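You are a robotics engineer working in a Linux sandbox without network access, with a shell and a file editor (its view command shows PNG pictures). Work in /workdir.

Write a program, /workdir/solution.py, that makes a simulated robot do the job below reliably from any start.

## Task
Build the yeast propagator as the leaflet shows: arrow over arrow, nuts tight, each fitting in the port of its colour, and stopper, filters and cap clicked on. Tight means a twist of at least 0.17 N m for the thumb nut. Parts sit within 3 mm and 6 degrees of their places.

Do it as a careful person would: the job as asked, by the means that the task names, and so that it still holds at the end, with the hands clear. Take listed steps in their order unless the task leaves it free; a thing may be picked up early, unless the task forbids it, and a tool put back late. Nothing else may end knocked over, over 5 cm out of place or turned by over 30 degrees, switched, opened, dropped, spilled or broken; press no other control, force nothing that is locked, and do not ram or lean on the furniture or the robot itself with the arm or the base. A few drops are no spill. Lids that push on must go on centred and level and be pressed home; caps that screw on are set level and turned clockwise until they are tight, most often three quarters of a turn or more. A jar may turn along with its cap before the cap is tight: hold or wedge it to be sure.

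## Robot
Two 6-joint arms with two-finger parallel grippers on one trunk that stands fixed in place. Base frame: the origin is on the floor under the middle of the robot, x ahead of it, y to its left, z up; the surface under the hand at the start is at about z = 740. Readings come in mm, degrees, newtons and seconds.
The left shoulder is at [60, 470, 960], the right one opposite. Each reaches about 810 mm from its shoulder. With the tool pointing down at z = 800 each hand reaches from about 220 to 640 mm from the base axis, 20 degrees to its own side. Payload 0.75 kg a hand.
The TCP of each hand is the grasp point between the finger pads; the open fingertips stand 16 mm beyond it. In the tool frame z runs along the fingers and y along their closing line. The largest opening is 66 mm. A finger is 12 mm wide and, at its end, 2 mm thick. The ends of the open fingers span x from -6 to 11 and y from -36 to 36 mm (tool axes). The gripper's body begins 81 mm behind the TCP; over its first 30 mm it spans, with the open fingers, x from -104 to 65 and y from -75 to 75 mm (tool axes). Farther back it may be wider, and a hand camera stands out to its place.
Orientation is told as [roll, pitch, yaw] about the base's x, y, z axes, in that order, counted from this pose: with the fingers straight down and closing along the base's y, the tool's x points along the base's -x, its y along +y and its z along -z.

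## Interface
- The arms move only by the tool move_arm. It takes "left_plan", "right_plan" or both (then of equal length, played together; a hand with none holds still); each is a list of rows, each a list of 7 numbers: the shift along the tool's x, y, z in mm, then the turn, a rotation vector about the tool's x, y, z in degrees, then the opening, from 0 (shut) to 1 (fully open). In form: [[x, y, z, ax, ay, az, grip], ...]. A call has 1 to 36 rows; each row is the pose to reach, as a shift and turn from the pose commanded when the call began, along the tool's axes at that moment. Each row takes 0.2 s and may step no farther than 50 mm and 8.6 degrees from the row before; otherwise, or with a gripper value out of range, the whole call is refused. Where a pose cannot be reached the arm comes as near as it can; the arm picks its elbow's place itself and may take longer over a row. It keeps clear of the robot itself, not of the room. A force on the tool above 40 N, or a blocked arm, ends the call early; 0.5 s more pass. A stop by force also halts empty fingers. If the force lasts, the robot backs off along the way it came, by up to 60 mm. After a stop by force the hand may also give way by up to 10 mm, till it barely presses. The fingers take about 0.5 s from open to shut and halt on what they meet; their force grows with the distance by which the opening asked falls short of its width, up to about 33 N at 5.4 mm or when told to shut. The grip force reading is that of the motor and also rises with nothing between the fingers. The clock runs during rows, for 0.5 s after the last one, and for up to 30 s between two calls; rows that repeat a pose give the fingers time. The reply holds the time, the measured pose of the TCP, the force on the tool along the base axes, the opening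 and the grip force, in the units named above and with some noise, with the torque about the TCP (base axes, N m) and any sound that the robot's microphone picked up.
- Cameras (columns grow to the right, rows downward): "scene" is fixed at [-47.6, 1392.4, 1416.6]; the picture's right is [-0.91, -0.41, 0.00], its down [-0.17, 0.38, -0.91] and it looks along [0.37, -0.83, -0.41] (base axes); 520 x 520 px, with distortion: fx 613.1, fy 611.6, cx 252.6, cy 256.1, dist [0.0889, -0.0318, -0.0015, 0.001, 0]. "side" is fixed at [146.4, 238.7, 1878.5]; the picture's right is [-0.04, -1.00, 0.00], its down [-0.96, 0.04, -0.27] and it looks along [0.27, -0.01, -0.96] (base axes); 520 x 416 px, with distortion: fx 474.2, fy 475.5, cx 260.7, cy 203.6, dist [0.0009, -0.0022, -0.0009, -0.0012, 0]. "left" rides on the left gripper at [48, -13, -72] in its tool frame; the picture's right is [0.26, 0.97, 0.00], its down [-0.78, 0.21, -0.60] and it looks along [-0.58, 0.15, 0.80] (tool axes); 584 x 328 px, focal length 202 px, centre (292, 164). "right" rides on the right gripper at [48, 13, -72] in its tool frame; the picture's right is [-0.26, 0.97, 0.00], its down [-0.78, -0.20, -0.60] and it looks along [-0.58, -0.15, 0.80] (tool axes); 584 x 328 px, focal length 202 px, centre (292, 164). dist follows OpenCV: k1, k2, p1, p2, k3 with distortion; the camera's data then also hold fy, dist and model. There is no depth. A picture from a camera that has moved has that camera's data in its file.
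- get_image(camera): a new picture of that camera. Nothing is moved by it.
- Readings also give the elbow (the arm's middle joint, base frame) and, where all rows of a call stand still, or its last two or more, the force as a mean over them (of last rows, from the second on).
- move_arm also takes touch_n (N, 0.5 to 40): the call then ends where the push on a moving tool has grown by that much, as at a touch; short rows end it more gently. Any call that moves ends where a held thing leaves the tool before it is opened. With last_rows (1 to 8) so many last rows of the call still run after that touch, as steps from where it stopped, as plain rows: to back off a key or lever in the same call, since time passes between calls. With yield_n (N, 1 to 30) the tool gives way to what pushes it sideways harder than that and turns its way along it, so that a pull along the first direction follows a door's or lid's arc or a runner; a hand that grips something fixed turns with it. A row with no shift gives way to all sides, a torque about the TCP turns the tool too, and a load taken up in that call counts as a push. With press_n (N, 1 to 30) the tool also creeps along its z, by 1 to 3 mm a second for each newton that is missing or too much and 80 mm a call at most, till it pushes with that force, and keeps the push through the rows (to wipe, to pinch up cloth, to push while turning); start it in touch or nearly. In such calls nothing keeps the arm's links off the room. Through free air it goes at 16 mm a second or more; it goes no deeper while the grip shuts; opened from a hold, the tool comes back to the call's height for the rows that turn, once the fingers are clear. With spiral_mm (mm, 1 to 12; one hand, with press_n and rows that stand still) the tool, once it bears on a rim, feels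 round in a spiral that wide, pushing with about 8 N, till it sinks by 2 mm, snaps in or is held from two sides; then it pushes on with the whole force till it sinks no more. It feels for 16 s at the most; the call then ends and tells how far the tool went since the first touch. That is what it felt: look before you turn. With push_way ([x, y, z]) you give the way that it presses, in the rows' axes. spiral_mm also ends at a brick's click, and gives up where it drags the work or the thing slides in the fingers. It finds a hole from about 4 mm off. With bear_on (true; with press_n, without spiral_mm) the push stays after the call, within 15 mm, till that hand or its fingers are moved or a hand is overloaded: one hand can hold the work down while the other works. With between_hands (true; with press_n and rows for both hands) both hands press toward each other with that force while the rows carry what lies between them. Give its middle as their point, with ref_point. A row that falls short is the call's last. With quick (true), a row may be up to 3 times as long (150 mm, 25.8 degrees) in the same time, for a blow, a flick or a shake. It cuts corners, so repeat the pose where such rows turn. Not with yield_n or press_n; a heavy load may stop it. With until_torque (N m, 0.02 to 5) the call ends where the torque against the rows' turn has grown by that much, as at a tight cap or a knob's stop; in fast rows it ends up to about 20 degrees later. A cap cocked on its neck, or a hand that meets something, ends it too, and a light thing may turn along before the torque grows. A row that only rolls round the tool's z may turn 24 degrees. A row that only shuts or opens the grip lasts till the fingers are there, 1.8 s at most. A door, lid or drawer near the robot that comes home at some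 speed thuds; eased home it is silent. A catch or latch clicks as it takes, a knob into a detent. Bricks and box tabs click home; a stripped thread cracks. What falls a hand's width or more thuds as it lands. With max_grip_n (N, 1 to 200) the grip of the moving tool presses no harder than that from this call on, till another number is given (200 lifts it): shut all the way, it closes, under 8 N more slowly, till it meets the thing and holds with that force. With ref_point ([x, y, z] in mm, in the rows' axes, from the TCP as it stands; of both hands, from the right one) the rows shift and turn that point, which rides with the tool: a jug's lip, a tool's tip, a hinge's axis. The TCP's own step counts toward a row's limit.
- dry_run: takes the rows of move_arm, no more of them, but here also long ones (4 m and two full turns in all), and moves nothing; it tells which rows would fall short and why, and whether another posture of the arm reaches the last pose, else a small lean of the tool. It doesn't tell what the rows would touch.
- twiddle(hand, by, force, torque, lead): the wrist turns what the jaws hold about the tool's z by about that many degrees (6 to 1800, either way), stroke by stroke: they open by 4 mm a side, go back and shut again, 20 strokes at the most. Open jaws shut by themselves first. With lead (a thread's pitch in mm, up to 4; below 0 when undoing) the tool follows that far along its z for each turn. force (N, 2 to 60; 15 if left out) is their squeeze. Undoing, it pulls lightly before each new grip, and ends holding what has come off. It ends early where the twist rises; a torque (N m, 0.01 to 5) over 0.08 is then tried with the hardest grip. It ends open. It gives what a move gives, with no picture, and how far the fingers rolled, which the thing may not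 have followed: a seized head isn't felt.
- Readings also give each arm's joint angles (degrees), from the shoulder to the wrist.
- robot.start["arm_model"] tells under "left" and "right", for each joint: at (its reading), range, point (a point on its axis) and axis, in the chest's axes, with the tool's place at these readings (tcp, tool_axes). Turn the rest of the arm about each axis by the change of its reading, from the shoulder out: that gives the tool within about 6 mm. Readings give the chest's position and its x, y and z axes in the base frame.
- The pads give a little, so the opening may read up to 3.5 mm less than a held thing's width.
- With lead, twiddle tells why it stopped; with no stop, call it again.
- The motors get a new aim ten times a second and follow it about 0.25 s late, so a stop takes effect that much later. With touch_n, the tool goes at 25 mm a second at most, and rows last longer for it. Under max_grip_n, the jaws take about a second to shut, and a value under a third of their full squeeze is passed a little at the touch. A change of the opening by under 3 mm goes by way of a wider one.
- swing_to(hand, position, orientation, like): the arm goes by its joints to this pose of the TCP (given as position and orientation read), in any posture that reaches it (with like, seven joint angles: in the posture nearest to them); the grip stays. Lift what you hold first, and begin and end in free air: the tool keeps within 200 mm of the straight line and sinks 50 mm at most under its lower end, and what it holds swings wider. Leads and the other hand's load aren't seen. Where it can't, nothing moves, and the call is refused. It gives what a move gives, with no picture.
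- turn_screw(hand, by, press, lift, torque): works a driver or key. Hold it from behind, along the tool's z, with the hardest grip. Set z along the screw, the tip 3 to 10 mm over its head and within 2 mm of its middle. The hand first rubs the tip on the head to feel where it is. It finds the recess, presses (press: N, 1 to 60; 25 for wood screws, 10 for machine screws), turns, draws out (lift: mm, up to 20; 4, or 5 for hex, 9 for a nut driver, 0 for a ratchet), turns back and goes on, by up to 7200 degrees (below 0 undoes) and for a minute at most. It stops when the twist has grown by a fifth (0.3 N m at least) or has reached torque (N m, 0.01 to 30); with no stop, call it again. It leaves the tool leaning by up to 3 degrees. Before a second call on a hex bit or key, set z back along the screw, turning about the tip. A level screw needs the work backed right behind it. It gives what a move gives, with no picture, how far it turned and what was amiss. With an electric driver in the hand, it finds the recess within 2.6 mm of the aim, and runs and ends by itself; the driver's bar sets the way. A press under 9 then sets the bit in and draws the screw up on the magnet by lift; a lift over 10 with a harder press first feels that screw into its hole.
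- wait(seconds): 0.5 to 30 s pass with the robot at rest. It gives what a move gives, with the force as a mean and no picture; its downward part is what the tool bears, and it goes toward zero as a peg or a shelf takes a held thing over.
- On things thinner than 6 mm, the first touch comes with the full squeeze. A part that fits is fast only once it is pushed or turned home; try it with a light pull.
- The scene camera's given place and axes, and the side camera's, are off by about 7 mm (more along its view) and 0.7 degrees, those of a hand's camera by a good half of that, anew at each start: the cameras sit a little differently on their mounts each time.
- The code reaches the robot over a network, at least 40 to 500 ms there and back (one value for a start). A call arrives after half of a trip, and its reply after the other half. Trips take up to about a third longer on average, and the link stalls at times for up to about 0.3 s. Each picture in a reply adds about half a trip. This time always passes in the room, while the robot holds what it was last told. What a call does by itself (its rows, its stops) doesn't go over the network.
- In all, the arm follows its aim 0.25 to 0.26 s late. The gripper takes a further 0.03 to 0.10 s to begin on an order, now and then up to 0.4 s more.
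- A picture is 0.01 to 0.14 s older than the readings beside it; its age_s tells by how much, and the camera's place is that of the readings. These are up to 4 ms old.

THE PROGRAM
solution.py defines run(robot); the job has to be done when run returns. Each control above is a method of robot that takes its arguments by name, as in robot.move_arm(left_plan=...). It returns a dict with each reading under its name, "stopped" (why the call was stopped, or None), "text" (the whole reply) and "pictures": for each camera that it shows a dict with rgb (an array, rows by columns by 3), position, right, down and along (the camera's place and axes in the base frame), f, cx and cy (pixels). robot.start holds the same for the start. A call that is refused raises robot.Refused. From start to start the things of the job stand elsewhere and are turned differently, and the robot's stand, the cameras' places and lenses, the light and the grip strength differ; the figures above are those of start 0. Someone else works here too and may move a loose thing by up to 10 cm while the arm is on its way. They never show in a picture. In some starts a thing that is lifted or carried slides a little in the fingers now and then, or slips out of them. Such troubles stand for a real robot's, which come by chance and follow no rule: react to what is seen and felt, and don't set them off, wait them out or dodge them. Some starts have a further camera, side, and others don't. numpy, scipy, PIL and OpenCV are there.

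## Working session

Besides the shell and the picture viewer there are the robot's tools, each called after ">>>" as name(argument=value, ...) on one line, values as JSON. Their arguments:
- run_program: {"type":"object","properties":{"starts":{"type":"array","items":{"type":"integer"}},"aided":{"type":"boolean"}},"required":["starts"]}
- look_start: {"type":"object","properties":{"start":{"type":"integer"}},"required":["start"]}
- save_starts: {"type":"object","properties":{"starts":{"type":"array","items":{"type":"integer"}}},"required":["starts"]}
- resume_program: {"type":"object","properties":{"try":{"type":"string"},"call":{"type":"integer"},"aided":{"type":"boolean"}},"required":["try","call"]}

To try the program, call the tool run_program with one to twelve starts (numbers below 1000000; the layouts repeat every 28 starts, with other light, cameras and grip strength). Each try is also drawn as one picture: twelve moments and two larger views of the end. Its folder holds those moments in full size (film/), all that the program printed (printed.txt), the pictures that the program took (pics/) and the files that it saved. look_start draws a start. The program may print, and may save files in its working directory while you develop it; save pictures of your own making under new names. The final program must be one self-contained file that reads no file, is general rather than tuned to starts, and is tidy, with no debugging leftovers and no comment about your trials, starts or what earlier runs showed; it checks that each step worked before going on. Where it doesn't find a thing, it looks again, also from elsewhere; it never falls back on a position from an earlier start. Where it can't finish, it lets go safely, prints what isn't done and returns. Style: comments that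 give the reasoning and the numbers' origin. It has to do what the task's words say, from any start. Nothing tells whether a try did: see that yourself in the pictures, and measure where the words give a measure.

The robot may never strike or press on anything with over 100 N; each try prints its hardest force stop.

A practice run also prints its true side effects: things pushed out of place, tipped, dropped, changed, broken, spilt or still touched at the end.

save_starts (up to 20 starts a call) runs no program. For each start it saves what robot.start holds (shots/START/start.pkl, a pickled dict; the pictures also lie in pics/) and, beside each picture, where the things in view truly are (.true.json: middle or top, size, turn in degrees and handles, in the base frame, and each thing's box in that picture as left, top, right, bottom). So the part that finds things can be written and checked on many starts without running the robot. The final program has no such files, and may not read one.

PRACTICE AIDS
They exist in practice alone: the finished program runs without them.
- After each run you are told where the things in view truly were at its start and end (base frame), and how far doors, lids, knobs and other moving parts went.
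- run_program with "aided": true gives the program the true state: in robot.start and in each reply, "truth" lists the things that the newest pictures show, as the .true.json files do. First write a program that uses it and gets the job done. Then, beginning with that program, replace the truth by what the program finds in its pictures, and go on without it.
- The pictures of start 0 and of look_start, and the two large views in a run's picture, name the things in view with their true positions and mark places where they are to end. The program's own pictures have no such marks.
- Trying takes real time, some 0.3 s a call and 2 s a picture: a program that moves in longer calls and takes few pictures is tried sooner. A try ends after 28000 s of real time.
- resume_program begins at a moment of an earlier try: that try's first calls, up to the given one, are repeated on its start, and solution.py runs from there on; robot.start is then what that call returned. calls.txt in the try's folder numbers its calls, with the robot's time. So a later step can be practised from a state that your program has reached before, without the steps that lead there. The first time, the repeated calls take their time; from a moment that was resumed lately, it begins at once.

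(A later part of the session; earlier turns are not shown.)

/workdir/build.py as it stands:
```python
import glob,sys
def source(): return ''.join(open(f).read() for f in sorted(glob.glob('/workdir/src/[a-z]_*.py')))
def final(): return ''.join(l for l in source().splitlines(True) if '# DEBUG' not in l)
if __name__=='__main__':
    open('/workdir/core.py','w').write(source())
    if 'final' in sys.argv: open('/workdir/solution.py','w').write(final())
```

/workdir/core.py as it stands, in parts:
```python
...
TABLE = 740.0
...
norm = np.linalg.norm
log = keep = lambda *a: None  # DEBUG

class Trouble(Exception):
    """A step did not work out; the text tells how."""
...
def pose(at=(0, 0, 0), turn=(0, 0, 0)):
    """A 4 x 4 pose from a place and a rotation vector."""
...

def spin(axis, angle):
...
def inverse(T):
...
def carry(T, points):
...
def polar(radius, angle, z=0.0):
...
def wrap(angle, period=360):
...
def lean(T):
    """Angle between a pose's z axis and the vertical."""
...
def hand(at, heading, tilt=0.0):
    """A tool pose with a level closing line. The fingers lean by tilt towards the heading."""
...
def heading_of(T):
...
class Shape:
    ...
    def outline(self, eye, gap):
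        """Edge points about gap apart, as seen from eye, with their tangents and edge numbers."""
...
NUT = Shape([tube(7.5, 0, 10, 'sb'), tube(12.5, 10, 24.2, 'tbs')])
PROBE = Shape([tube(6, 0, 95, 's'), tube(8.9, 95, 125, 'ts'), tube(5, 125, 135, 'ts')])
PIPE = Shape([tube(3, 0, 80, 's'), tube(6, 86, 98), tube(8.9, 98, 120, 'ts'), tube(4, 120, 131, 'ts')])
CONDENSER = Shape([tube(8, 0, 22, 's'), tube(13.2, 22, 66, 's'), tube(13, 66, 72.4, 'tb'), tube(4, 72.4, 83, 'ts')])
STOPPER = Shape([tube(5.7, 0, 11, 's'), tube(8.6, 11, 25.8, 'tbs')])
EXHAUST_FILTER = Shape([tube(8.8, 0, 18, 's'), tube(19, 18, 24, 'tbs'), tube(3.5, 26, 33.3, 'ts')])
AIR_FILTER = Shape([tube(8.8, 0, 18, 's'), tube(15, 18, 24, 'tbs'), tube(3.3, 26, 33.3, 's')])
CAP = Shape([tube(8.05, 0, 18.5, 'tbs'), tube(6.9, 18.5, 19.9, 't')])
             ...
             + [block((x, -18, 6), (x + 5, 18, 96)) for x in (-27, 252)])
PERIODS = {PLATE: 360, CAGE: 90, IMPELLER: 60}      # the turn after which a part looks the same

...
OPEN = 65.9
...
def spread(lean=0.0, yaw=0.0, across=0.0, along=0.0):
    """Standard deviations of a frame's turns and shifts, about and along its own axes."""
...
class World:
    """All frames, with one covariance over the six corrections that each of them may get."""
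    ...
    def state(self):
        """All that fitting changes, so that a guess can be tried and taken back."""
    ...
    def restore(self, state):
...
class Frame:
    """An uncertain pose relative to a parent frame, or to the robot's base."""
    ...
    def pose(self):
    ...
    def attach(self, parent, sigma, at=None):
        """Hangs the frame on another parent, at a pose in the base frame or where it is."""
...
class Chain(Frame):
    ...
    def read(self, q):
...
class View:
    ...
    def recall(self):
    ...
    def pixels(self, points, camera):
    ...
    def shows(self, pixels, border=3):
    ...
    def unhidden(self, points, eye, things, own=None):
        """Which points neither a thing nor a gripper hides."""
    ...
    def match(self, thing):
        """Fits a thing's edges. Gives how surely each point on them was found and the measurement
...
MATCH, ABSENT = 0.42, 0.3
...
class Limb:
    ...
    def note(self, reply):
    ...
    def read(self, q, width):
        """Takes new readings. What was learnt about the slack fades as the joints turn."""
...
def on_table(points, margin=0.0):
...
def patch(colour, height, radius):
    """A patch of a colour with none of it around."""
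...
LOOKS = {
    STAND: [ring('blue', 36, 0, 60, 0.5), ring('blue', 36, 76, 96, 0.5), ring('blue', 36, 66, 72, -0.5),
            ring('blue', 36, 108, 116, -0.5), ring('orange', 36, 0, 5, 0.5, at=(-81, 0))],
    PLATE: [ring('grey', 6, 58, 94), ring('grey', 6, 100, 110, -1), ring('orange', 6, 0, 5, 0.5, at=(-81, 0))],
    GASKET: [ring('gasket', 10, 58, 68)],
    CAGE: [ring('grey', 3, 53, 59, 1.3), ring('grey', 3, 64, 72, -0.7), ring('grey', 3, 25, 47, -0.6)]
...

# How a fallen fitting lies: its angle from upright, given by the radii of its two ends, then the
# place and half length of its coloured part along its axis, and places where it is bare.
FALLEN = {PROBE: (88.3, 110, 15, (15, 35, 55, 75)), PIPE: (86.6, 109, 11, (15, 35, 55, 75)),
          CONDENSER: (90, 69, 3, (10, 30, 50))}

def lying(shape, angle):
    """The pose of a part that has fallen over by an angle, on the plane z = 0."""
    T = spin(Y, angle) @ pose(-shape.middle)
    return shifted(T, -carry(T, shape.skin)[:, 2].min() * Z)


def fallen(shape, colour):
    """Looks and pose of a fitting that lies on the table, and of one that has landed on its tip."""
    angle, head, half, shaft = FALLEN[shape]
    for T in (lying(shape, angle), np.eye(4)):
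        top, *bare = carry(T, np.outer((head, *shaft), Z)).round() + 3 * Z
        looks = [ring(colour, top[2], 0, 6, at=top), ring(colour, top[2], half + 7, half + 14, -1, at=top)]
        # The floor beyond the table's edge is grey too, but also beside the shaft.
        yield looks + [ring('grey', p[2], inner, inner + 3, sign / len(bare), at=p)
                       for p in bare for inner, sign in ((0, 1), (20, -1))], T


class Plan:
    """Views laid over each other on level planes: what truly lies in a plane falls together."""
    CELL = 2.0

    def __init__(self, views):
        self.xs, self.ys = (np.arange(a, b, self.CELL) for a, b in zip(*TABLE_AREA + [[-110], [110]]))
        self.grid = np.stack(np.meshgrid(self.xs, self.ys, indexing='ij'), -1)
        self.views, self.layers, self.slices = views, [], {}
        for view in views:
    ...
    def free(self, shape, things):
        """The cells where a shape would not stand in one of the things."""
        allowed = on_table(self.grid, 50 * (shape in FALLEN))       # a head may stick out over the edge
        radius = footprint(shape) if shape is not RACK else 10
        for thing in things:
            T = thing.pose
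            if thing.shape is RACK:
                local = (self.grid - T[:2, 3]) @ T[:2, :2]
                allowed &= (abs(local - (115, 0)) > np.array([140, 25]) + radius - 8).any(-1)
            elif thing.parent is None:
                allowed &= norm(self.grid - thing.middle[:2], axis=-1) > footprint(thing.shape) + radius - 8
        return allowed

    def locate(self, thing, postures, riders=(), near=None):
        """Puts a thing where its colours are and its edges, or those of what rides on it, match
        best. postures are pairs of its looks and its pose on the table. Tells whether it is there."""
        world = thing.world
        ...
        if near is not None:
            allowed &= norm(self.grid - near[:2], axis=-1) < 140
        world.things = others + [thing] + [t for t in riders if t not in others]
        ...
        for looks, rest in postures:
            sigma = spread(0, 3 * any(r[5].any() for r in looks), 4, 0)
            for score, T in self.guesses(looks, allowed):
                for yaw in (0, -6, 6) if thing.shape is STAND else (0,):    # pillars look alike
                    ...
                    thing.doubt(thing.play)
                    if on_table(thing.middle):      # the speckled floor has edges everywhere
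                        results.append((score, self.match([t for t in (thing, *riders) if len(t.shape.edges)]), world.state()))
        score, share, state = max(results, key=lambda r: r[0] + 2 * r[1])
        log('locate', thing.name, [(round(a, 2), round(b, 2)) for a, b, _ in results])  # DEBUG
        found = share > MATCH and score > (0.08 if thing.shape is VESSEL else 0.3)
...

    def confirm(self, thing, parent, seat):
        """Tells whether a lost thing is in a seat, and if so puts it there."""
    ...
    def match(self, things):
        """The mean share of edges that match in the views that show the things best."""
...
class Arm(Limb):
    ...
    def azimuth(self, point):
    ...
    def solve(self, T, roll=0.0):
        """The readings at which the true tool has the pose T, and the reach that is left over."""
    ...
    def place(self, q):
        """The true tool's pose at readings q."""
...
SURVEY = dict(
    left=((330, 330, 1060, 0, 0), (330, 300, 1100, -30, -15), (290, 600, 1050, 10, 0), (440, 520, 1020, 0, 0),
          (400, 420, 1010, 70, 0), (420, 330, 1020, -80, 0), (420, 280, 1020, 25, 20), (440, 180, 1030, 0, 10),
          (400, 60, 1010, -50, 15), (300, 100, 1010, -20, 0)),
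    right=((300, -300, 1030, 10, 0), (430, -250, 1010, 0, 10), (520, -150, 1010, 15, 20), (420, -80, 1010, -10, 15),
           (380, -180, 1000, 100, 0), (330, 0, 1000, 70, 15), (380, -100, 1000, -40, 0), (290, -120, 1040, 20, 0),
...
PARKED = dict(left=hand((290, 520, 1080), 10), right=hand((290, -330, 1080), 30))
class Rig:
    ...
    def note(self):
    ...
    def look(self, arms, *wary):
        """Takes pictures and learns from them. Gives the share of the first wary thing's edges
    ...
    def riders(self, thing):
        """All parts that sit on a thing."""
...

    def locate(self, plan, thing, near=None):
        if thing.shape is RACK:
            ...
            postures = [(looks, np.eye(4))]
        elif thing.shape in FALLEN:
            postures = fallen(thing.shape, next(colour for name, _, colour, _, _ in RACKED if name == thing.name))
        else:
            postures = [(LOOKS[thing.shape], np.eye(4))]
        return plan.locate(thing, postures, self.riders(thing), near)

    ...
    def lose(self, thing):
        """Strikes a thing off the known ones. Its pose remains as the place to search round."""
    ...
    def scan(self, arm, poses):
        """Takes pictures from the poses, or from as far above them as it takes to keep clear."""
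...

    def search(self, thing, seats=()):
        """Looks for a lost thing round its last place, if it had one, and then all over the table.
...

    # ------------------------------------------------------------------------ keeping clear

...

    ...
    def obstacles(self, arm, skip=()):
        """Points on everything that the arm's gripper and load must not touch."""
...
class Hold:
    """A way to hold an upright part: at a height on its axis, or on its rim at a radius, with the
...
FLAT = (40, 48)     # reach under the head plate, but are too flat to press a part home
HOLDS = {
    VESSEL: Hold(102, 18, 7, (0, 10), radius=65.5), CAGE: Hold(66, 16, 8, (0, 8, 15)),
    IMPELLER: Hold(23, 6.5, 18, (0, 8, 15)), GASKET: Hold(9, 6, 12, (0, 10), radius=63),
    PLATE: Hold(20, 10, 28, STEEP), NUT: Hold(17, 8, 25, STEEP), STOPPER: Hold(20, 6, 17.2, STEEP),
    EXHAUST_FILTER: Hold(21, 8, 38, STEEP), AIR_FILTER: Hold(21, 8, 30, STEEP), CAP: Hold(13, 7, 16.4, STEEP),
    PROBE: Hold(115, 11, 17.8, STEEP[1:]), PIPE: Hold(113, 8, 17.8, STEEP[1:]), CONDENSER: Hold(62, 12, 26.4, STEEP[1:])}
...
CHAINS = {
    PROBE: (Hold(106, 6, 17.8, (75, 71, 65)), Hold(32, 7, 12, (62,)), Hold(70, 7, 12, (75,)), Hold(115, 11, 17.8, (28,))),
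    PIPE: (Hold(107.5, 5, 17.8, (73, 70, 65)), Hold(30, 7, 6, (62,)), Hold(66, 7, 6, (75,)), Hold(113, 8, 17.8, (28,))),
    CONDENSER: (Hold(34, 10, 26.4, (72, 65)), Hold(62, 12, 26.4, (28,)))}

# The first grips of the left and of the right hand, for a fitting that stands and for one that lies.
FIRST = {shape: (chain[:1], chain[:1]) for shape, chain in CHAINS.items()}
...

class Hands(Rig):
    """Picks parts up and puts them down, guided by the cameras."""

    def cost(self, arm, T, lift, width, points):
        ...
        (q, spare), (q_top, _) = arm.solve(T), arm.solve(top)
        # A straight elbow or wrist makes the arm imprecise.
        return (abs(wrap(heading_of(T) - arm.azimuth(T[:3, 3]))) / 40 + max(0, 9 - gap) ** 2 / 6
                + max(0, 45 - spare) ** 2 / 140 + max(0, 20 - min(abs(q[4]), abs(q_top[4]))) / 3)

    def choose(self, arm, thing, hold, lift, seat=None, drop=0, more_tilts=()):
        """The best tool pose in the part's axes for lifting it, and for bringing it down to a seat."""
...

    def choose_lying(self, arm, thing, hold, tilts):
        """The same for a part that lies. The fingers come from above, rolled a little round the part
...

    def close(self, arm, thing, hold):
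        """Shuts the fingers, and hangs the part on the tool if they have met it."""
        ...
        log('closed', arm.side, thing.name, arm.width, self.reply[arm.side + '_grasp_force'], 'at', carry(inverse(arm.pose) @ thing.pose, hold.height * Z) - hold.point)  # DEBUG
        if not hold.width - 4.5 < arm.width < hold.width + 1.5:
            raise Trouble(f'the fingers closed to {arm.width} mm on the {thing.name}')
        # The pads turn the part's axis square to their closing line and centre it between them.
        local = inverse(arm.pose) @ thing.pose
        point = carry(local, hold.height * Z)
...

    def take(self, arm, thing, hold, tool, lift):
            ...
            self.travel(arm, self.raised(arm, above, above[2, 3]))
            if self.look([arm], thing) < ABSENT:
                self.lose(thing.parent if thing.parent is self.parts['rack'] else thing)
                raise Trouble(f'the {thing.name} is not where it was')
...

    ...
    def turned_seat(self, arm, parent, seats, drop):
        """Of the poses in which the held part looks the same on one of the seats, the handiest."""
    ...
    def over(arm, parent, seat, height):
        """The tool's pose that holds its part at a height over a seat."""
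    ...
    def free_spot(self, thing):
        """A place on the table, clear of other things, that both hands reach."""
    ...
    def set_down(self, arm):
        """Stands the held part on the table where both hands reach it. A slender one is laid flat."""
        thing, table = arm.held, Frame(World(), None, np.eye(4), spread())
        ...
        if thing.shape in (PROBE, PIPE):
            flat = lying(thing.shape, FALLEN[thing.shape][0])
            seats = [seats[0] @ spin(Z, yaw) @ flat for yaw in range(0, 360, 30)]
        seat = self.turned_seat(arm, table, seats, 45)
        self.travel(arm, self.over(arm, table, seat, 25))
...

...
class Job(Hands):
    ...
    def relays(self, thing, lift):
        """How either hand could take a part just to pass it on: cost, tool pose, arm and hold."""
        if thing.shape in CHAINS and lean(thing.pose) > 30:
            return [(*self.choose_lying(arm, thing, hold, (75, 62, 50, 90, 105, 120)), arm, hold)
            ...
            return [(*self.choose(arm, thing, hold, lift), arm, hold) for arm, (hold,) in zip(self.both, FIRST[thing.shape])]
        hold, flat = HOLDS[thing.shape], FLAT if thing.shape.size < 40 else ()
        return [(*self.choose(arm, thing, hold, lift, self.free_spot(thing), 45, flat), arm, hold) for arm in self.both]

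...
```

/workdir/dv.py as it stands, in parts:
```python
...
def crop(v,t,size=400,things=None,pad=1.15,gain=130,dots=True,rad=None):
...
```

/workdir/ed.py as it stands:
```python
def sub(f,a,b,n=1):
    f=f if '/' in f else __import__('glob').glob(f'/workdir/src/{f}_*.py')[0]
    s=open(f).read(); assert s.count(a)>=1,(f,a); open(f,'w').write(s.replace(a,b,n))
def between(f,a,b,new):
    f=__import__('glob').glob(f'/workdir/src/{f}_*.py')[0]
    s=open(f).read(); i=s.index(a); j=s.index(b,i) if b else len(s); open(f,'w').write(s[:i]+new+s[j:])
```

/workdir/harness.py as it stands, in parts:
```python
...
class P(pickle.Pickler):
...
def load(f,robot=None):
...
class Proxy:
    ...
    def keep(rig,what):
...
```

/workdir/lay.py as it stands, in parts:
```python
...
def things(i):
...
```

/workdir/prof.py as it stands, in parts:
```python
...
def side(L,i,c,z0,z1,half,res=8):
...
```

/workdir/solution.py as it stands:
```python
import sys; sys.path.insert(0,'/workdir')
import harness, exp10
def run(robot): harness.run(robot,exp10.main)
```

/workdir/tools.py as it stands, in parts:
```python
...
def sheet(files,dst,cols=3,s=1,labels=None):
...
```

View /workdir/v/a.png

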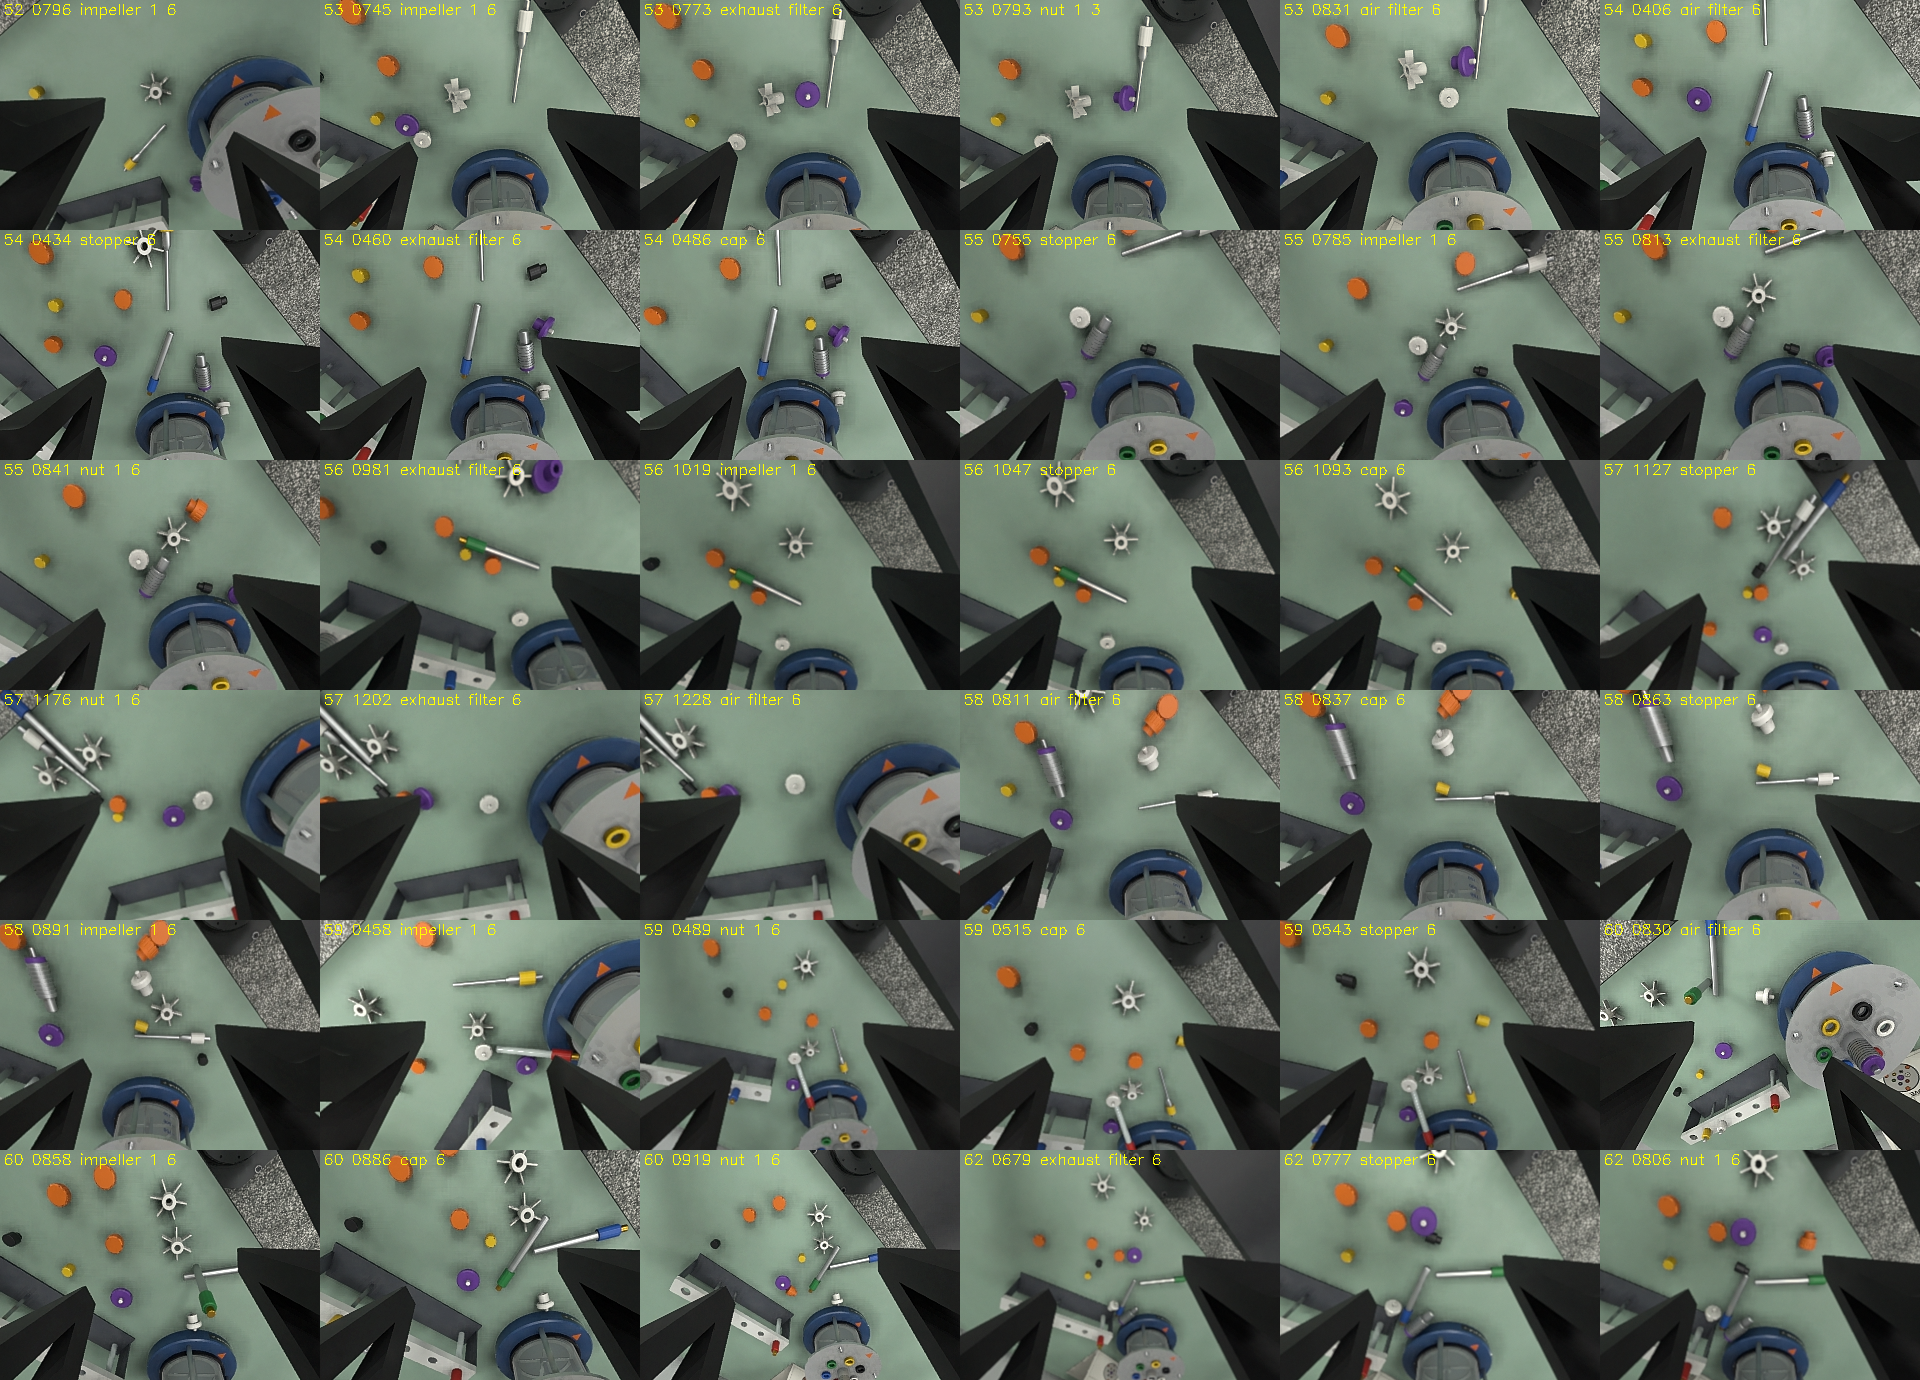

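```bash
cd /workdir; cat > e_7.py <<'E'
from ed import *
between('e',"# How a fallen fitting lies","def lying(",'''# The angles from upright at which a fallen part comes to rest: the sides of its convex outline.
RESTS = {PROBE: (88.3,), PIPE: (86.6,), CONDENSER: (90,), NUT: (90, 180), STOPPER: (90, 180), CAP: (90,),
         EXHAUST_FILTER: (60.5, 149), AIR_FILTER: (71, 141.5)}
# Along a fitting's axis: place and half length of its coloured part, and places where it is bare.
COATS = {PROBE: (110, 15, (15, 35, 55, 75)), PIPE: (109, 11, (15, 35, 55, 75)), CONDENSER: (69, 3, (10, 30, 50))}


''')
sub('e',"""    angle, head, half, shaft = FALLEN[shape]
    for T in (lying(shape, angle), np.eye(4)):""","""    head, half, shaft = COATS[shape]
    for T in (lying(shape, *RESTS[shape]), np.eye(4)):""")
sub('e',"50 * (shape in FALLEN)","50 * (shape in COATS)")
sub('e',"""class Plan:""","""def tumbled(shape):
    \"\"\"The same for a small part. Its colour only tells where it is, so all ways to lie are tried.\"\"\"
    colour, _, _, radius = LOOKS[shape][0][:4]
    yield LOOKS[shape], np.eye(4)
    for angle in RESTS.get(shape, ()):
        T = lying(shape, angle)
        for yaw in range(0, 360, 360 if angle == 180 else 30):
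            yield patch(colour, round(carry(T, shape.middle)[2]), min(radius + 2, 12)), spin(Z, yaw) @ T


class Plan:""")
sub('e',"def locate(self, thing, postures, riders=(), near=None):","def locate(self, thing, postures, riders=(), near=None, within=140):")
sub('e',"near[:2], axis=-1) < 140","near[:2], axis=-1) < within")
sub('e',"""            sigma = spread(0, 3 * any(r[5].any() for r in looks), 4, 0)
""","""            down = lean(rest) > 30
            sigma = spread(0, 3 if any(r[5].any() for r in looks) else 10 * down, 4, 0)
""")
sub('e',"""results.append((score, self.match([t for t in (thing, *riders) if len(t.shape.edges)]), world.state()))""","""results.append((score, self.match([t for t in (thing, *riders) if len(t.shape.edges)]), world.state()))
                        DBG.append((lean(rest), *results[-1]))  # DEBUG""")
sub('a',"log = keep =","DBG = []  # DEBUG\nlog = keep =")
sub('g',"def locate(self, plan, thing, near=None):","def locate(self, plan, thing, *area):")
sub('g',"elif thing.shape in FALLEN:","elif thing.shape in COATS:")
sub('g',"""            postures = [(LOOKS[thing.shape], np.eye(4))]
        return plan.locate(thing, postures, self.riders(thing), near)""","""            postures = tumbled(thing.shape) if thing.pose[2, 3] else [(LOOKS[thing.shape], np.eye(4))]
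        return plan.locate(thing, postures, self.riders(thing), *area)""")
sub('h',"FALLEN[thing.shape][0]","*RESTS[thing.shape]")
E
python e_7.py; python build.py; cat > t55.py <<'E'
import harness,core as c,numpy as np,cv2,time,sys,glob,re
from core import *
from tools import sheet
from dv import crop
from multiprocessing import Pool
c.log=lambda *a:None
def one(f):
    job,(views,(th0,ts))=harness.load(f); out=[]
    [v.__dict__.pop('image',0) for v in views]
    if len(views)<6: return out
    job.world.things=[t for t in job.world.things if t.shape not in RESTS or t.parent is not None]
    far=Plan(views[:3]); close=Plan(views[3:]); views[4].recall(); centre=views[4].arm.pose[:3,3]
    for name in ('nut 1','stopper','cap','exhaust filter','air filter'):
        th=job.parts[name]; th.attach(None,spread(),pose((1,1,740))); t=time.time(); st=job.world.state(); things=list(job.world.things)
        if job.locate(far,th,centre,70):
            a=lean(th.pose); c.DBG.clear(); t1=time.time()-t
            ok=job.locate(close,th,th.middle,20)
            if ok:
                best={}
                for l,s,sh,_ in c.DBG: best[round(l)]=max(best.get(round(l),(0,0)),(round(sh,2),round(s,2)))
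                seen=[]
                for v in views[3:]:
                    v.recall(); cam=v.arm.camera.pose; P=carry(th.pose,th.shape.skin); P=P[v.shows(v.pixels(P,cam))]
                    seen.append(v.unhidden(P,cam[:3,3],[]).sum()/norm(th.middle-cam[:3,3]) if len(P) else 0)
                v=views[3+int(np.argmax(seen))]; v.recall()
                out.append((crop(v,th,190,things=[th],dots=1,pad=1.5),f'{f[14:16]}/{f[-8:-4]} {a:.0f}>{lean(th.pose):.0f}',f'{f[14:16]}/{f[-8:-4]} {name} {a:.0f}>{lean(th.pose):.0f} '+' '.join(f'{k}:{b[0]:.2f}/{b[1]:.2f}' for k,b in best.items())+f' {t1:.1f}s'))
        job.world.restore(st); job.world.things=things
    return out
fs=[]
for d in sorted(glob.glob('runs/044_start*')):
    for l in open(d+'/log.txt'):
        m=re.match(r' *(\d+) SMALL',l)
        if m: fs.append(next(f for f in sorted(glob.glob(d+'/snap/[0-9]*.pkl')) if int(f[-8:-4])>=int(m[1])))
with Pool(2) as p: R=[r for o in p.map(one,fs) for r in o]
for r in R: print(r[2])
sheet([r[0] for r in R],'v/a.png',10,1,[r[1] for r in R])
E
time python t55.py
```

```text
53/0773 exhaust filter 0>0 0:0.96/0.76 60:0.39/0.53 149:0.49/0.53 3.7s
53/0831 exhaust filter 60>60 0:0.35/0.67 60:0.82/0.79 149:0.48/0.79 1.3s
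53/0831 air filter 0>0 0:0.87/0.85 71:0.48/0.78 142:0.50/0.78 1.4s
54/0434 nut 1 0>0 0:0.93/0.94 90:0.45/0.93 180:0.35/0.93 1.0s
54/0434 stopper 90>90 0:0.41/0.64 90:0.80/0.76 180:0.49/0.73 0.9s
54/0486 cap 0>0 0:0.83/0.98 90:0.40/0.94 0.8s
54/0486 exhaust filter 60>60 0:0.32/0.67 60:0.78/0.67 149:0.43/0.67 1.4s
55/0755 stopper 90>90 0:0.40/0.78 90:0.90/0.76 180:0.60/0.77 0.8s
55/0785 nut 1 0>0 0:0.95/0.95 90:0.39/0.91 180:0.38/0.91 0.8s
55/0785 air filter 0>0 0:0.91/0.82 71:0.46/0.80 142:0.55/0.82 1.4s
55/0813 stopper 90>90 0:0.40/0.73 90:0.90/0.73 180:0.42/0.74 0.9s
55/0813 air filter 0>0 0:0.83/0.86 71:0.64/0.84 142:0.60/0.85 1.3s
55/0841 nut 1 90>90 0:0.41/0.97 90:0.70/0.94 180:0.37/0.94 0.8s
56/0981 nut 1 0>0 0:0.86/0.94 90:0.35/0.93 180:0.33/0.93 1.0s
56/0981 cap 0>0 0:0.71/0.94 90:0.38/0.90 0.7s
57/1127 nut 1 0>0 0:0.95/0.95 90:0.44/0.94 180:0.41/0.94 0.8s
57/1127 stopper 90>90 0:0.25/0.78 90:0.85/0.85 180:0.43/0.85 0.7s
57/1127 air filter 71>142 0:0.34/0.04 71:0.45/0.49 142:0.46/0.48 1.4s
57/1176 nut 1 0>180 0:0.42/0.96 90:0.40/0.97 180:0.81/0.97 0.6s
57/1202 air filter 0>0 0:0.82/0.83 71:0.44/0.72 142:0.55/0.74 1.5s
57/1228 air filter 0>0 0:0.82/0.86 71:0.36/0.77 142:0.44/0.79 1.5s
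58/0811 nut 1 90>90 0:0.50/0.75 90:0.71/0.77 180:0.39/0.77 0.8s
58/0811 air filter 71>71 0:0.32/0.69 71:0.72/0.77 142:0.40/0.79 1.2s
58/0837 cap 90>90 0:0.31/0.97 90:0.83/0.95 0.6s
58/0837 air filter 71>71 0:0.20/0.68 71:0.77/0.74 142:0.38/0.76 1.1s
58/0863 cap 90>90 0:0.47/0.97 90:0.78/0.97 0.6s
58/0891 nut 1 90>90 0:0.37/0.73 90:0.59/0.68 180:0.41/0.68 0.6s
58/0891 cap 90>90 0:0.38/0.95 90:0.86/0.95 0.6s
58/0891 air filter 71>71 0:0.35/0.58 71:0.71/0.65 142:0.39/0.66 1.1s
59/0458 air filter 0>0 0:0.85/0.83 71:0.46/0.78 142:0.54/0.79 1.4s
59/0489 nut 1 0>0 0:0.94/0.97 90:0.37/0.91 180:0.33/0.91 0.6s
59/0543 nut 1 0>0 0:0.90/0.90 90:0.37/0.83 180:0.25/0.83 0.7s
59/0543 cap 90>90 0:0.40/0.94 90:0.91/0.90 0.6s
60/0830 air filter 71>71 0:0.44/0.63 71:0.78/0.74 142:0.51/0.75 1.4s
60/0886 nut 1 0>0 0:0.96/0.97 90:0.33/0.93 180:0.32/0.93 0.8s
60/0886 cap 0>0 0:0.86/0.98 90:0.38/0.96 0.7s
60/0886 exhaust filter 0>0 0:0.97/0.82 60:0.39/0.35 149:0.47/0.35 1.4s
60/0919 nut 1 90>90 0:0.31/0.94 90:0.67/0.94 180:0.42/0.94 0.7s
60/0919 cap 0>0 0:0.81/0.97 90:0.43/0.97 0.6s
60/0919 exhaust filter 0>0 0:0.94/0.86 60:0.46/0.45 149:0.53/0.32 2.0s
62/0679 nut 1 0>0 0:0.88/0.97 90:0.33/0.89 180:0.21/0.89 0.6s
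62/0679 exhaust filter 0>0 0:0.91/0.80 60:0.35/0.39 149:0.47/0.53 1.8s
62/0777 nut 1 0>0 0:0.83/0.94 90:0.38/0.91 180:0.32/0.91 0.7s
62/0777 stopper 90>90 0:0.40/0.64 90:0.69/0.67 180:0.40/0.66 0.6s
62/0777 exhaust filter 0>0 0:0.91/0.82 60:0.36/0.24 149:0.39/0.40 2.5s
62/0806 nut 1 90>90 0:0.73/0.84 90:0.80/0.83 180:0.51/0.83 0.8s
real	3m23.183s
user	5m50.432s
sys	0m5.083s
```

View /workdir/v/a.png

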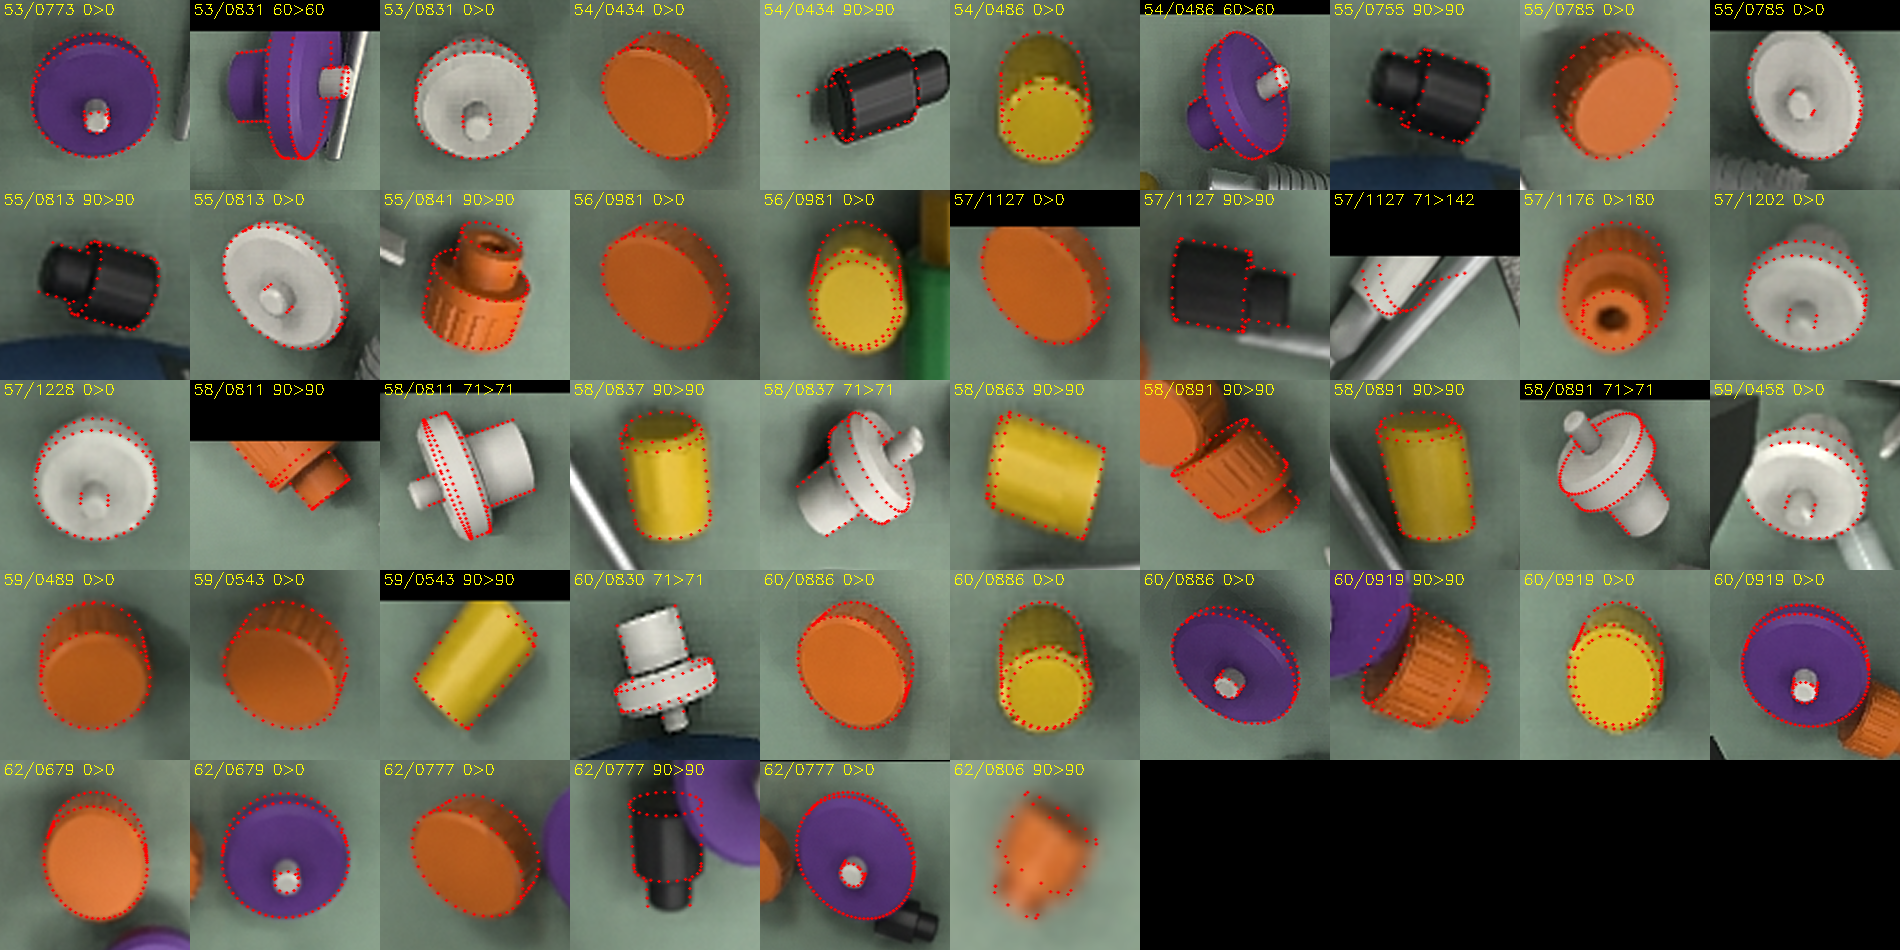

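```bash
cd /workdir; python - <<'E'
import glob,re,collections,numpy as np
D=collections.defaultdict(list); H=collections.defaultdict(list)
for f in sorted(glob.glob('runs/0[34]*_start*/log.txt')):
    if int(f[5:8])<36 or '044' in f: continue
    L=open(f).read().split('\n')
    for i,l in enumerate(L):
        m=re.match(r' *\d+ closed \w+ (nut \d|stopper|cap|air filter|exhaust filter) ',l)
        if m:
            s=[float(x[1]) for x in (re.search(r'look \w .*?'+m[1]+r':(\d\.\d+)',k) for k in L[max(0,i-16):i]) if x]
            if len(s)>=2: D[m[1].rstrip(' 123')].append((max(s[-2:]),s[-2],s[-1],f[5:16]))
            s=[float(x[1]) for x in (re.search(r'look lr .*?'+m[1]+r':(\d\.\d+)',k) for k in L[i:i+30]) if x]
            if s: H[m[1].rstrip(' 123')].append(min(s[:2]))
for k,v in D.items():
    v.sort(); print(k,len(v),v[:5],np.percentile([x[1] for x in v],[0,5,50]),np.percentile([x[2] for x in v],[0,5,50]),'held',np.percentile(H[k],[0,5,50]))
E
```

```text
cap 46 [(0.78, 0.78, 0.75, '039_start48'), (0.8, 0.66, 0.8, '038_start35'), (0.8, 0.74, 0.8, '041_start63'), (0.8, 0.77, 0.8, '041_start63'), (0.82, 0.76, 0.82, '041_start58')] [0.66  0.76  0.885] [0.75 0.8  0.89] held [0.51  0.524 0.73 ]
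air filter 36 [(0.83, 0.78, 0.83, '040_start46'), (0.83, 0.83, 0.83, '039_start45'), (0.84, 0.79, 0.84, '039_start41'), (0.84, 0.84, 0.84, '039_start48'), (0.85, 0.8, 0.85, '038_start35')] [0.78  0.79  0.895] [0.83   0.8375 0.88  ] held [0.6   0.604 0.7  ]
exhaust filter 34 [(0.91, 0.89, 0.91, '039_start48'), (0.92, 0.86, 0.92, '041_start62'), (0.92, 0.87, 0.92, '041_start59'), (0.92, 0.91, 0.92, '039_start44'), (0.92, 0.92, 0.89, '039_start41')] [0.86  0.883 0.94 ] [0.83  0.853 0.93 ] held [0.7   0.707 0.805]
nut 136 [(0.76, 0.76, 0.72, '039_start48'), (0.83, 0.83, 0.73, '038_start37'), (0.83, 0.83, 0.74, '039_start48'), (0.83, 0.83, 0.8, '041_start56'), (0.84, 0.84, 0.75, '041_start62')] [0.76 0.85 0.93] [0.72   0.7775 0.92  ] held [0.44  0.608 0.71 ]
stopper 66 [(0.89, 0.84, 0.89, '041_start59'), (0.89, 0.88, 0.89, '039_start47'), (0.89, 0.88, 0.89, '041_start63'), (0.89, 0.89, 0.83, '039_start51'), (0.89, 0.89, 0.88, '041_start52')] [0.84 0.88 0.94] [0.83   0.8525 0.925 ] held [0.58 0.67 0.87]
```

```bash
cd /workdir; cat > e_8.py <<'E'
from ed import *
sub('e',"""                    if on_table(thing.middle):      # the speckled floor has edges everywhere
                        results.append((score, self.match([t for t in (thing, *riders) if len(t.shape.edges)]), world.state()))
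                        DBG.append((lean(rest), *results[-1]))  # DEBUG
""","""                    if on_table(middle := thing.middle):    # the speckled floor has edges everywhere
                        share = self.match([t for t in (thing, *riders) if len(t.shape.edges)])
                        # End for end, a lying part may still match, but only off the middle of its colour.
                        results.append((score - down * norm(thing.middle - middle) / 40, share, world.state()))
                        DBG.append((lean(rest), *results[-1]))  # DEBUG
""")
between('g',"    def search(self","    # ------------------------------------------------------------------------ keeping clear",'''    def circle(self, place, back, height, tilt=0):
        """Three pictures of a place on the table, from different sides."""
        arm = self.left if place[1] > 120 else self.right
        headings = arm.azimuth(place) + np.array([-60, 0, 60])
        return self.scan(arm, [hand(place * (1, 1, 0) - polar(back, h, -height), h, tilt) for h in headings])

    def search(self, thing, seats=()):
        """Looks for a lost thing round its last place, if it had one, and then all over the table.
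        seats are the places on other things, as parent and pose, that it may have dropped into."""
        last = thing.pose[:3, 3]
        views = self.circle(last, 50, 1000) if last.any() else []
        keep(self, views)  # DEBUG
        plan = Plan(views)
        seats = [(parent, seat) for parent, seat in seats if norm((parent.pose @ seat)[:2, 3] - last[:2]) < 25]
        found = views and (any(plan.confirm(thing, *seat) for seat in seats) or self.locate(plan, thing, last))
        self.note()
        if not found:
            for arm in self.both:
                views += self.scan(arm, [hand(p[:3], *p[3:]) for p in SURVEY[arm.side]])
            keep(self, views)  # DEBUG
            found = self.locate(Plan(views), thing)
            self.note()
        if found and thing.parent is None and thing.shape in SMALL:     # only close-ups show which way up it is
            found = self.locate(Plan(views + self.circle(thing.middle, 15, 830, 10)), thing, thing.middle, 20)
            self.note()
        if not found:
            raise Trouble(f'the {thing.name} is nowhere to be seen')

''')
sub('b',"""PERIODS = {""","""SMALL = NUT, STOPPER, CAP, EXHAUST_FILTER, AIR_FILTER
PERIODS = {""")
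sub('g',"postures = tumbled(thing.shape) if thing.pose[2, 3] else [(LOOKS[thing.shape], np.eye(4))]","""lost = thing.pose[:3, 3].any()      # at the start all parts stand upright
            postures = tumbled(thing.shape) if lost and thing.shape in SMALL else [(LOOKS[thing.shape], np.eye(4))]""")
sub('e',"RESTS.get(shape, ())","RESTS[shape]")
sub('h',"""        # A straight elbow or wrist makes the arm imprecise.
        return (abs(wrap(heading_of(T) - arm.azimuth(T[:3, 3]))) / 40 + max""","""        # A straight elbow or wrist makes the arm imprecise.
        return (abs(wrap(heading_of(T) - arm.azimuth(T[:3, 3]))) / 40 + 6 * abs(T[2, 1]) + max""")
between('h',"    def choose_lying","    def close(",'''    def choose_lying(self, arm, thing, hold):
        """The same for a part that lies. The fingers come from above, rolled a little round the part
        if need be, and only as deep as the table lets them."""
        angle, tilts = lean(thing.pose), {75: 0, 62: 0.5, 90: 0.5, 105: 1.5, 120: 3}    # with their penalties
        if thing.shape in SMALL:
            # Near the table the hand can lean by about 45 degrees either way, so a slanting grip
            # can turn a part to its next way to rest. Any other grip only brings it nearer.
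            slant = (angle + (RESTS[thing.shape][0] if angle > 100 else 0)) / 2 + 3
            tilts = {slant: 0, slant + 4: 1, slant - 4: 1} | {angle + k: 15 for k in (-20, 0, 20, 40)}
        points, options = self.obstacles(arm, skip=[thing]), [(np.inf, None)]
        tips = np.array([(x, side * (hold.opening / 2 + 2), 16) for x in (-1.3, 8.4) for side in (1, -1)])
        for tilt, roll in itertools.product(tilts, range(-30, 31, 10)):
            T = thing.pose @ hold.tool(roll, tilt)
            short = min(0, carry(T, tips)[:, 2].min() - TABLE) / T[2, 2]
            if hold.depth - short > 2.5:
                T = T @ pose(-short * Z)
                cost = self.cost(arm, T, 45, hold.opening, points) + 8 / (hold.depth - short) + tilts[tilt]
                options.append((cost, inverse(thing.pose) @ T))
        log('choose lying', arm.side, thing.name, hold.height, min(o[0] for o in options))  # DEBUG
        return min(options, key=lambda o: o[0])

''')
sub('h',"""        if not hold.width - 4.5 < arm.width < hold.width + 1.5:
""","""        if not hold.width - 4.5 < arm.width < hold.width + 1.5:
            if thing.parent is None:
                self.lose(thing)
""")
sub('h',"""            if self.look([arm], thing) < ABSENT:
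""","""            # From close by, over 0.7 of a small part's edges match, and under 0.5 if it has fallen over.
            if self.look([arm], thing) < (0.52 if thing.shape in SMALL and not back else ABSENT):
""")
between('h',"        \"\"\"Stands the held part on the table","        seat = self.turned_seat(arm, table",'''        """Stands the held part on the table where both hands reach it. One that is slender, or held
        too far from its top, is laid down across the left arm, where that can take it at a slant."""
        thing, table = arm.held, Frame(World(), None, np.eye(4), spread())
        seats = [spot := self.free_spot(thing)]
        if thing.shape in (PROBE, PIPE) or thing.shape in RESTS and lean(thing.local) < 122:
            yaws = self.left.azimuth(spot[:3, 3]) + np.array([-120, -90, 90, 120])
            seats = [spot @ spin(Z, yaw) @ lying(thing.shape, RESTS[thing.shape][0]) for yaw in yaws]
''')
between('h',"# The first grips of the left","class Hands(Rig):",'''# The left hand's first grip of a fitting that it will pass on.
LEFT_FIRST = {PROBE: CHAINS[PROBE][0], PIPE: CHAINS[PIPE][0], CONDENSER: Hold(64, 10, 26.4, (72, 65))}


''')
between('i',"        if thing.shape in CHAINS and lean","        hold, flat = HOLDS","""        shape, hold = thing.shape, HOLDS[thing.shape]
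        firsts = list(zip(self.both, (LEFT_FIRST[shape], CHAINS[shape][0]) if shape in CHAINS else (hold, hold)))
        if lean(thing.pose) > 30:
            firsts += itertools.product(self.both, CHAINS[shape][1:3] if shape in (PROBE, PIPE) else ())
            return [(*self.choose_lying(arm, thing, hold), arm, hold) for arm, hold in firsts]
        if shape in CHAINS:
            return [(*self.choose(arm, thing, hold, lift), arm, hold) for arm, hold in firsts]
""")
sub('i',"""        hold, flat = HOLDS[thing.shape], FLAT if thing.shape.size < 40 else ()
""","""        flat = FLAT if shape.size < 40 else ()
""")
E
python e_8.py; python build.py; cat > t56.py <<'E'
import harness,core as c,numpy as np,time
from core import *
c.log=lambda *a:None
job,views=harness.load('runs/044_start59/snap/0374.pkl')
for a in job.both: a.read(a.solve(PARKED[a.side])[0],OPEN)
job.world.things=[t for t in job.world.things if t.parent is not None or t.shape.size>60]
table=Frame(World(),None,np.eye(4),spread())
for name in ('nut 1','cap','stopper','exhaust filter','air filter'):
  th=job.parts[name]; job.world.things.append(th)
  for angle in RESTS[th.shape]:
   for at in ((330,60),(430,-40)):
    row=[]
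    for yaw in range(0,360,60):
        th.attach(None,spread(),pose((*at,TABLE),Z*yaw)@lying(th.shape,angle)); s=''
        for k in range(4):
            cost,tool,arm,hold=min(job.relays(th,45),key=lambda o:o[0])
            s+=f'{arm.side[0]}{cost:.0f}'
            if cost>30: s+='X'; break
            th.parent=arm.tool; th.local=inverse(tool); arm.held=th; arm.width=hold.width
            seats = [spot := job.free_spot(th)]
            if lean(th.local) < 122:
                yaws = job.left.azimuth(spot[:3, 3]) + np.array([-120, -90, 90, 120])
                seats = [spot @ spin(Z, yaw) @ lying(th.shape, RESTS[th.shape][0]) for yaw in yaws]
            got=[]; c.log=lambda *a:got.append(a[-1])
            try: seat=job.turned_seat(arm,table,seats,45)
            except Trouble: s+='/infX'; arm.held=None; break
            s+=f'/{got[-1]:.0f}'; arm.held=None; arm.width=OPEN; th.attach(None,spread(),seat)
            if lean(seat)<5: break
        row.append(s)
    print(name,angle,at,row)
  job.world.things.remove(th)
E
time python t56.py
```

```text
nut 1 90 (330, 60) ['l5/0', 'l5/0', 'l9/0', 'r19/4l3/0', 'l4/0', 'r4/1']
nut 1 90 (430, -40) ['r17/0l4/0', 'l8/0', 'l7/0', 'l4/0', 'r7/0', 'r4/1']
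nut 1 180 (330, 60) ['l4/3l18/2l18/2l18/2', 'l5/3l18/2l3/0', 'l6/3l18/2l3/0', 'r6/12l6/0', 'l4/3l18/2l3/0', 'r5/12l4/0']
nut 1 180 (430, -40) ['r17/infX', 'l6/3l18/2l3/0', 'r5/12l6/0', 'r5/12l4/0', 'r6/12l6/0', 'r5/12l4/0']
cap 90 (330, 60) ['l6/1', 'l5/1', 'l11/0', 'r19/4l4/1', 'l4/1', 'r5/1']
cap 90 (430, -40) ['r17/0l5/1', 'l14/0', 'l9/1', 'r5/1', 'r9/0', 'r5/1']
stopper 90 (330, 60) ['l8/0', 'l6/0', 'l11/0', 'r19/5l5/0', 'l5/0', 'r5/1']
stopper 90 (430, -40) ['r18/0l5/0', 'r17/0l5/0', 'l8/0', 'l5/0', 'r8/0', 'r5/1']
stopper 180 (330, 60) ['l5/6l19/2l5/0', 'l5/6l19/2l5/0', 'l7/6l19/2l5/0', 'r7/19l7/0', 'l5/6l19/2l5/0', 'r6/19l5/0']
stopper 180 (430, -40) ['r17/infX', 'l7/6l19/2l5/0', 'r6/19l7/0', 'r6/19l5/0', 'r6/19l7/0', 'r6/19l5/0']
exhaust filter 60.5 (330, 60) ['l2/1', 'l4/1', 'l8/1', 'r5/1', 'l3/1', 'r4/1']
exhaust filter 60.5 (430, -40) ['r17/0l4/1', 'l5/1', 'l5/1', 'r4/1', 'r5/1', 'r4/1']
exhaust filter 149 (330, 60) ['l3/2l18/2l3/1', 'l5/2l18/2l3/1', 'l7/2l18/2l18/2l18/2', 'r19/211l4/1', 'l3/2l18/2l18/2l18/2', 'r4/3l4/1']
exhaust filter 149 (430, -40) ['r17/infX', 'l7/2l18/2l18/2l18/2', 'r6/3l4/1', 'l4/2l18/2l3/1', 'r6/3l4/1', 'r4/3l4/1']
air filter 71 (330, 60) ['l3/1', 'l4/1', 'l8/1', 'r19/1', 'l3/1', 'r4/1']
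air filter 71 (430, -40) ['r17/0l4/1', 'l6/1', 'l5/1', 'r4/1', 'r6/1', 'r4/1']
air filter 141.5 (330, 60) ['l3/2l18/2l3/1', 'l4/2l18/2l3/1', 'l7/2l18/2l18/2l18/2', 'r10/2l4/1', 'l3/2l18/2l3/1', 'r4/2l3/1']
air filter 141.5 (430, -40) ['r7/3l4/1', 'l6/2l18/2l3/1', 'r5/1l4/1', 'r4/2l3/1', 'r6/2l3/1', 'r4/2l3/1']
real	0m26.514s
user	0m26.443s
sys	0m0.052s
```

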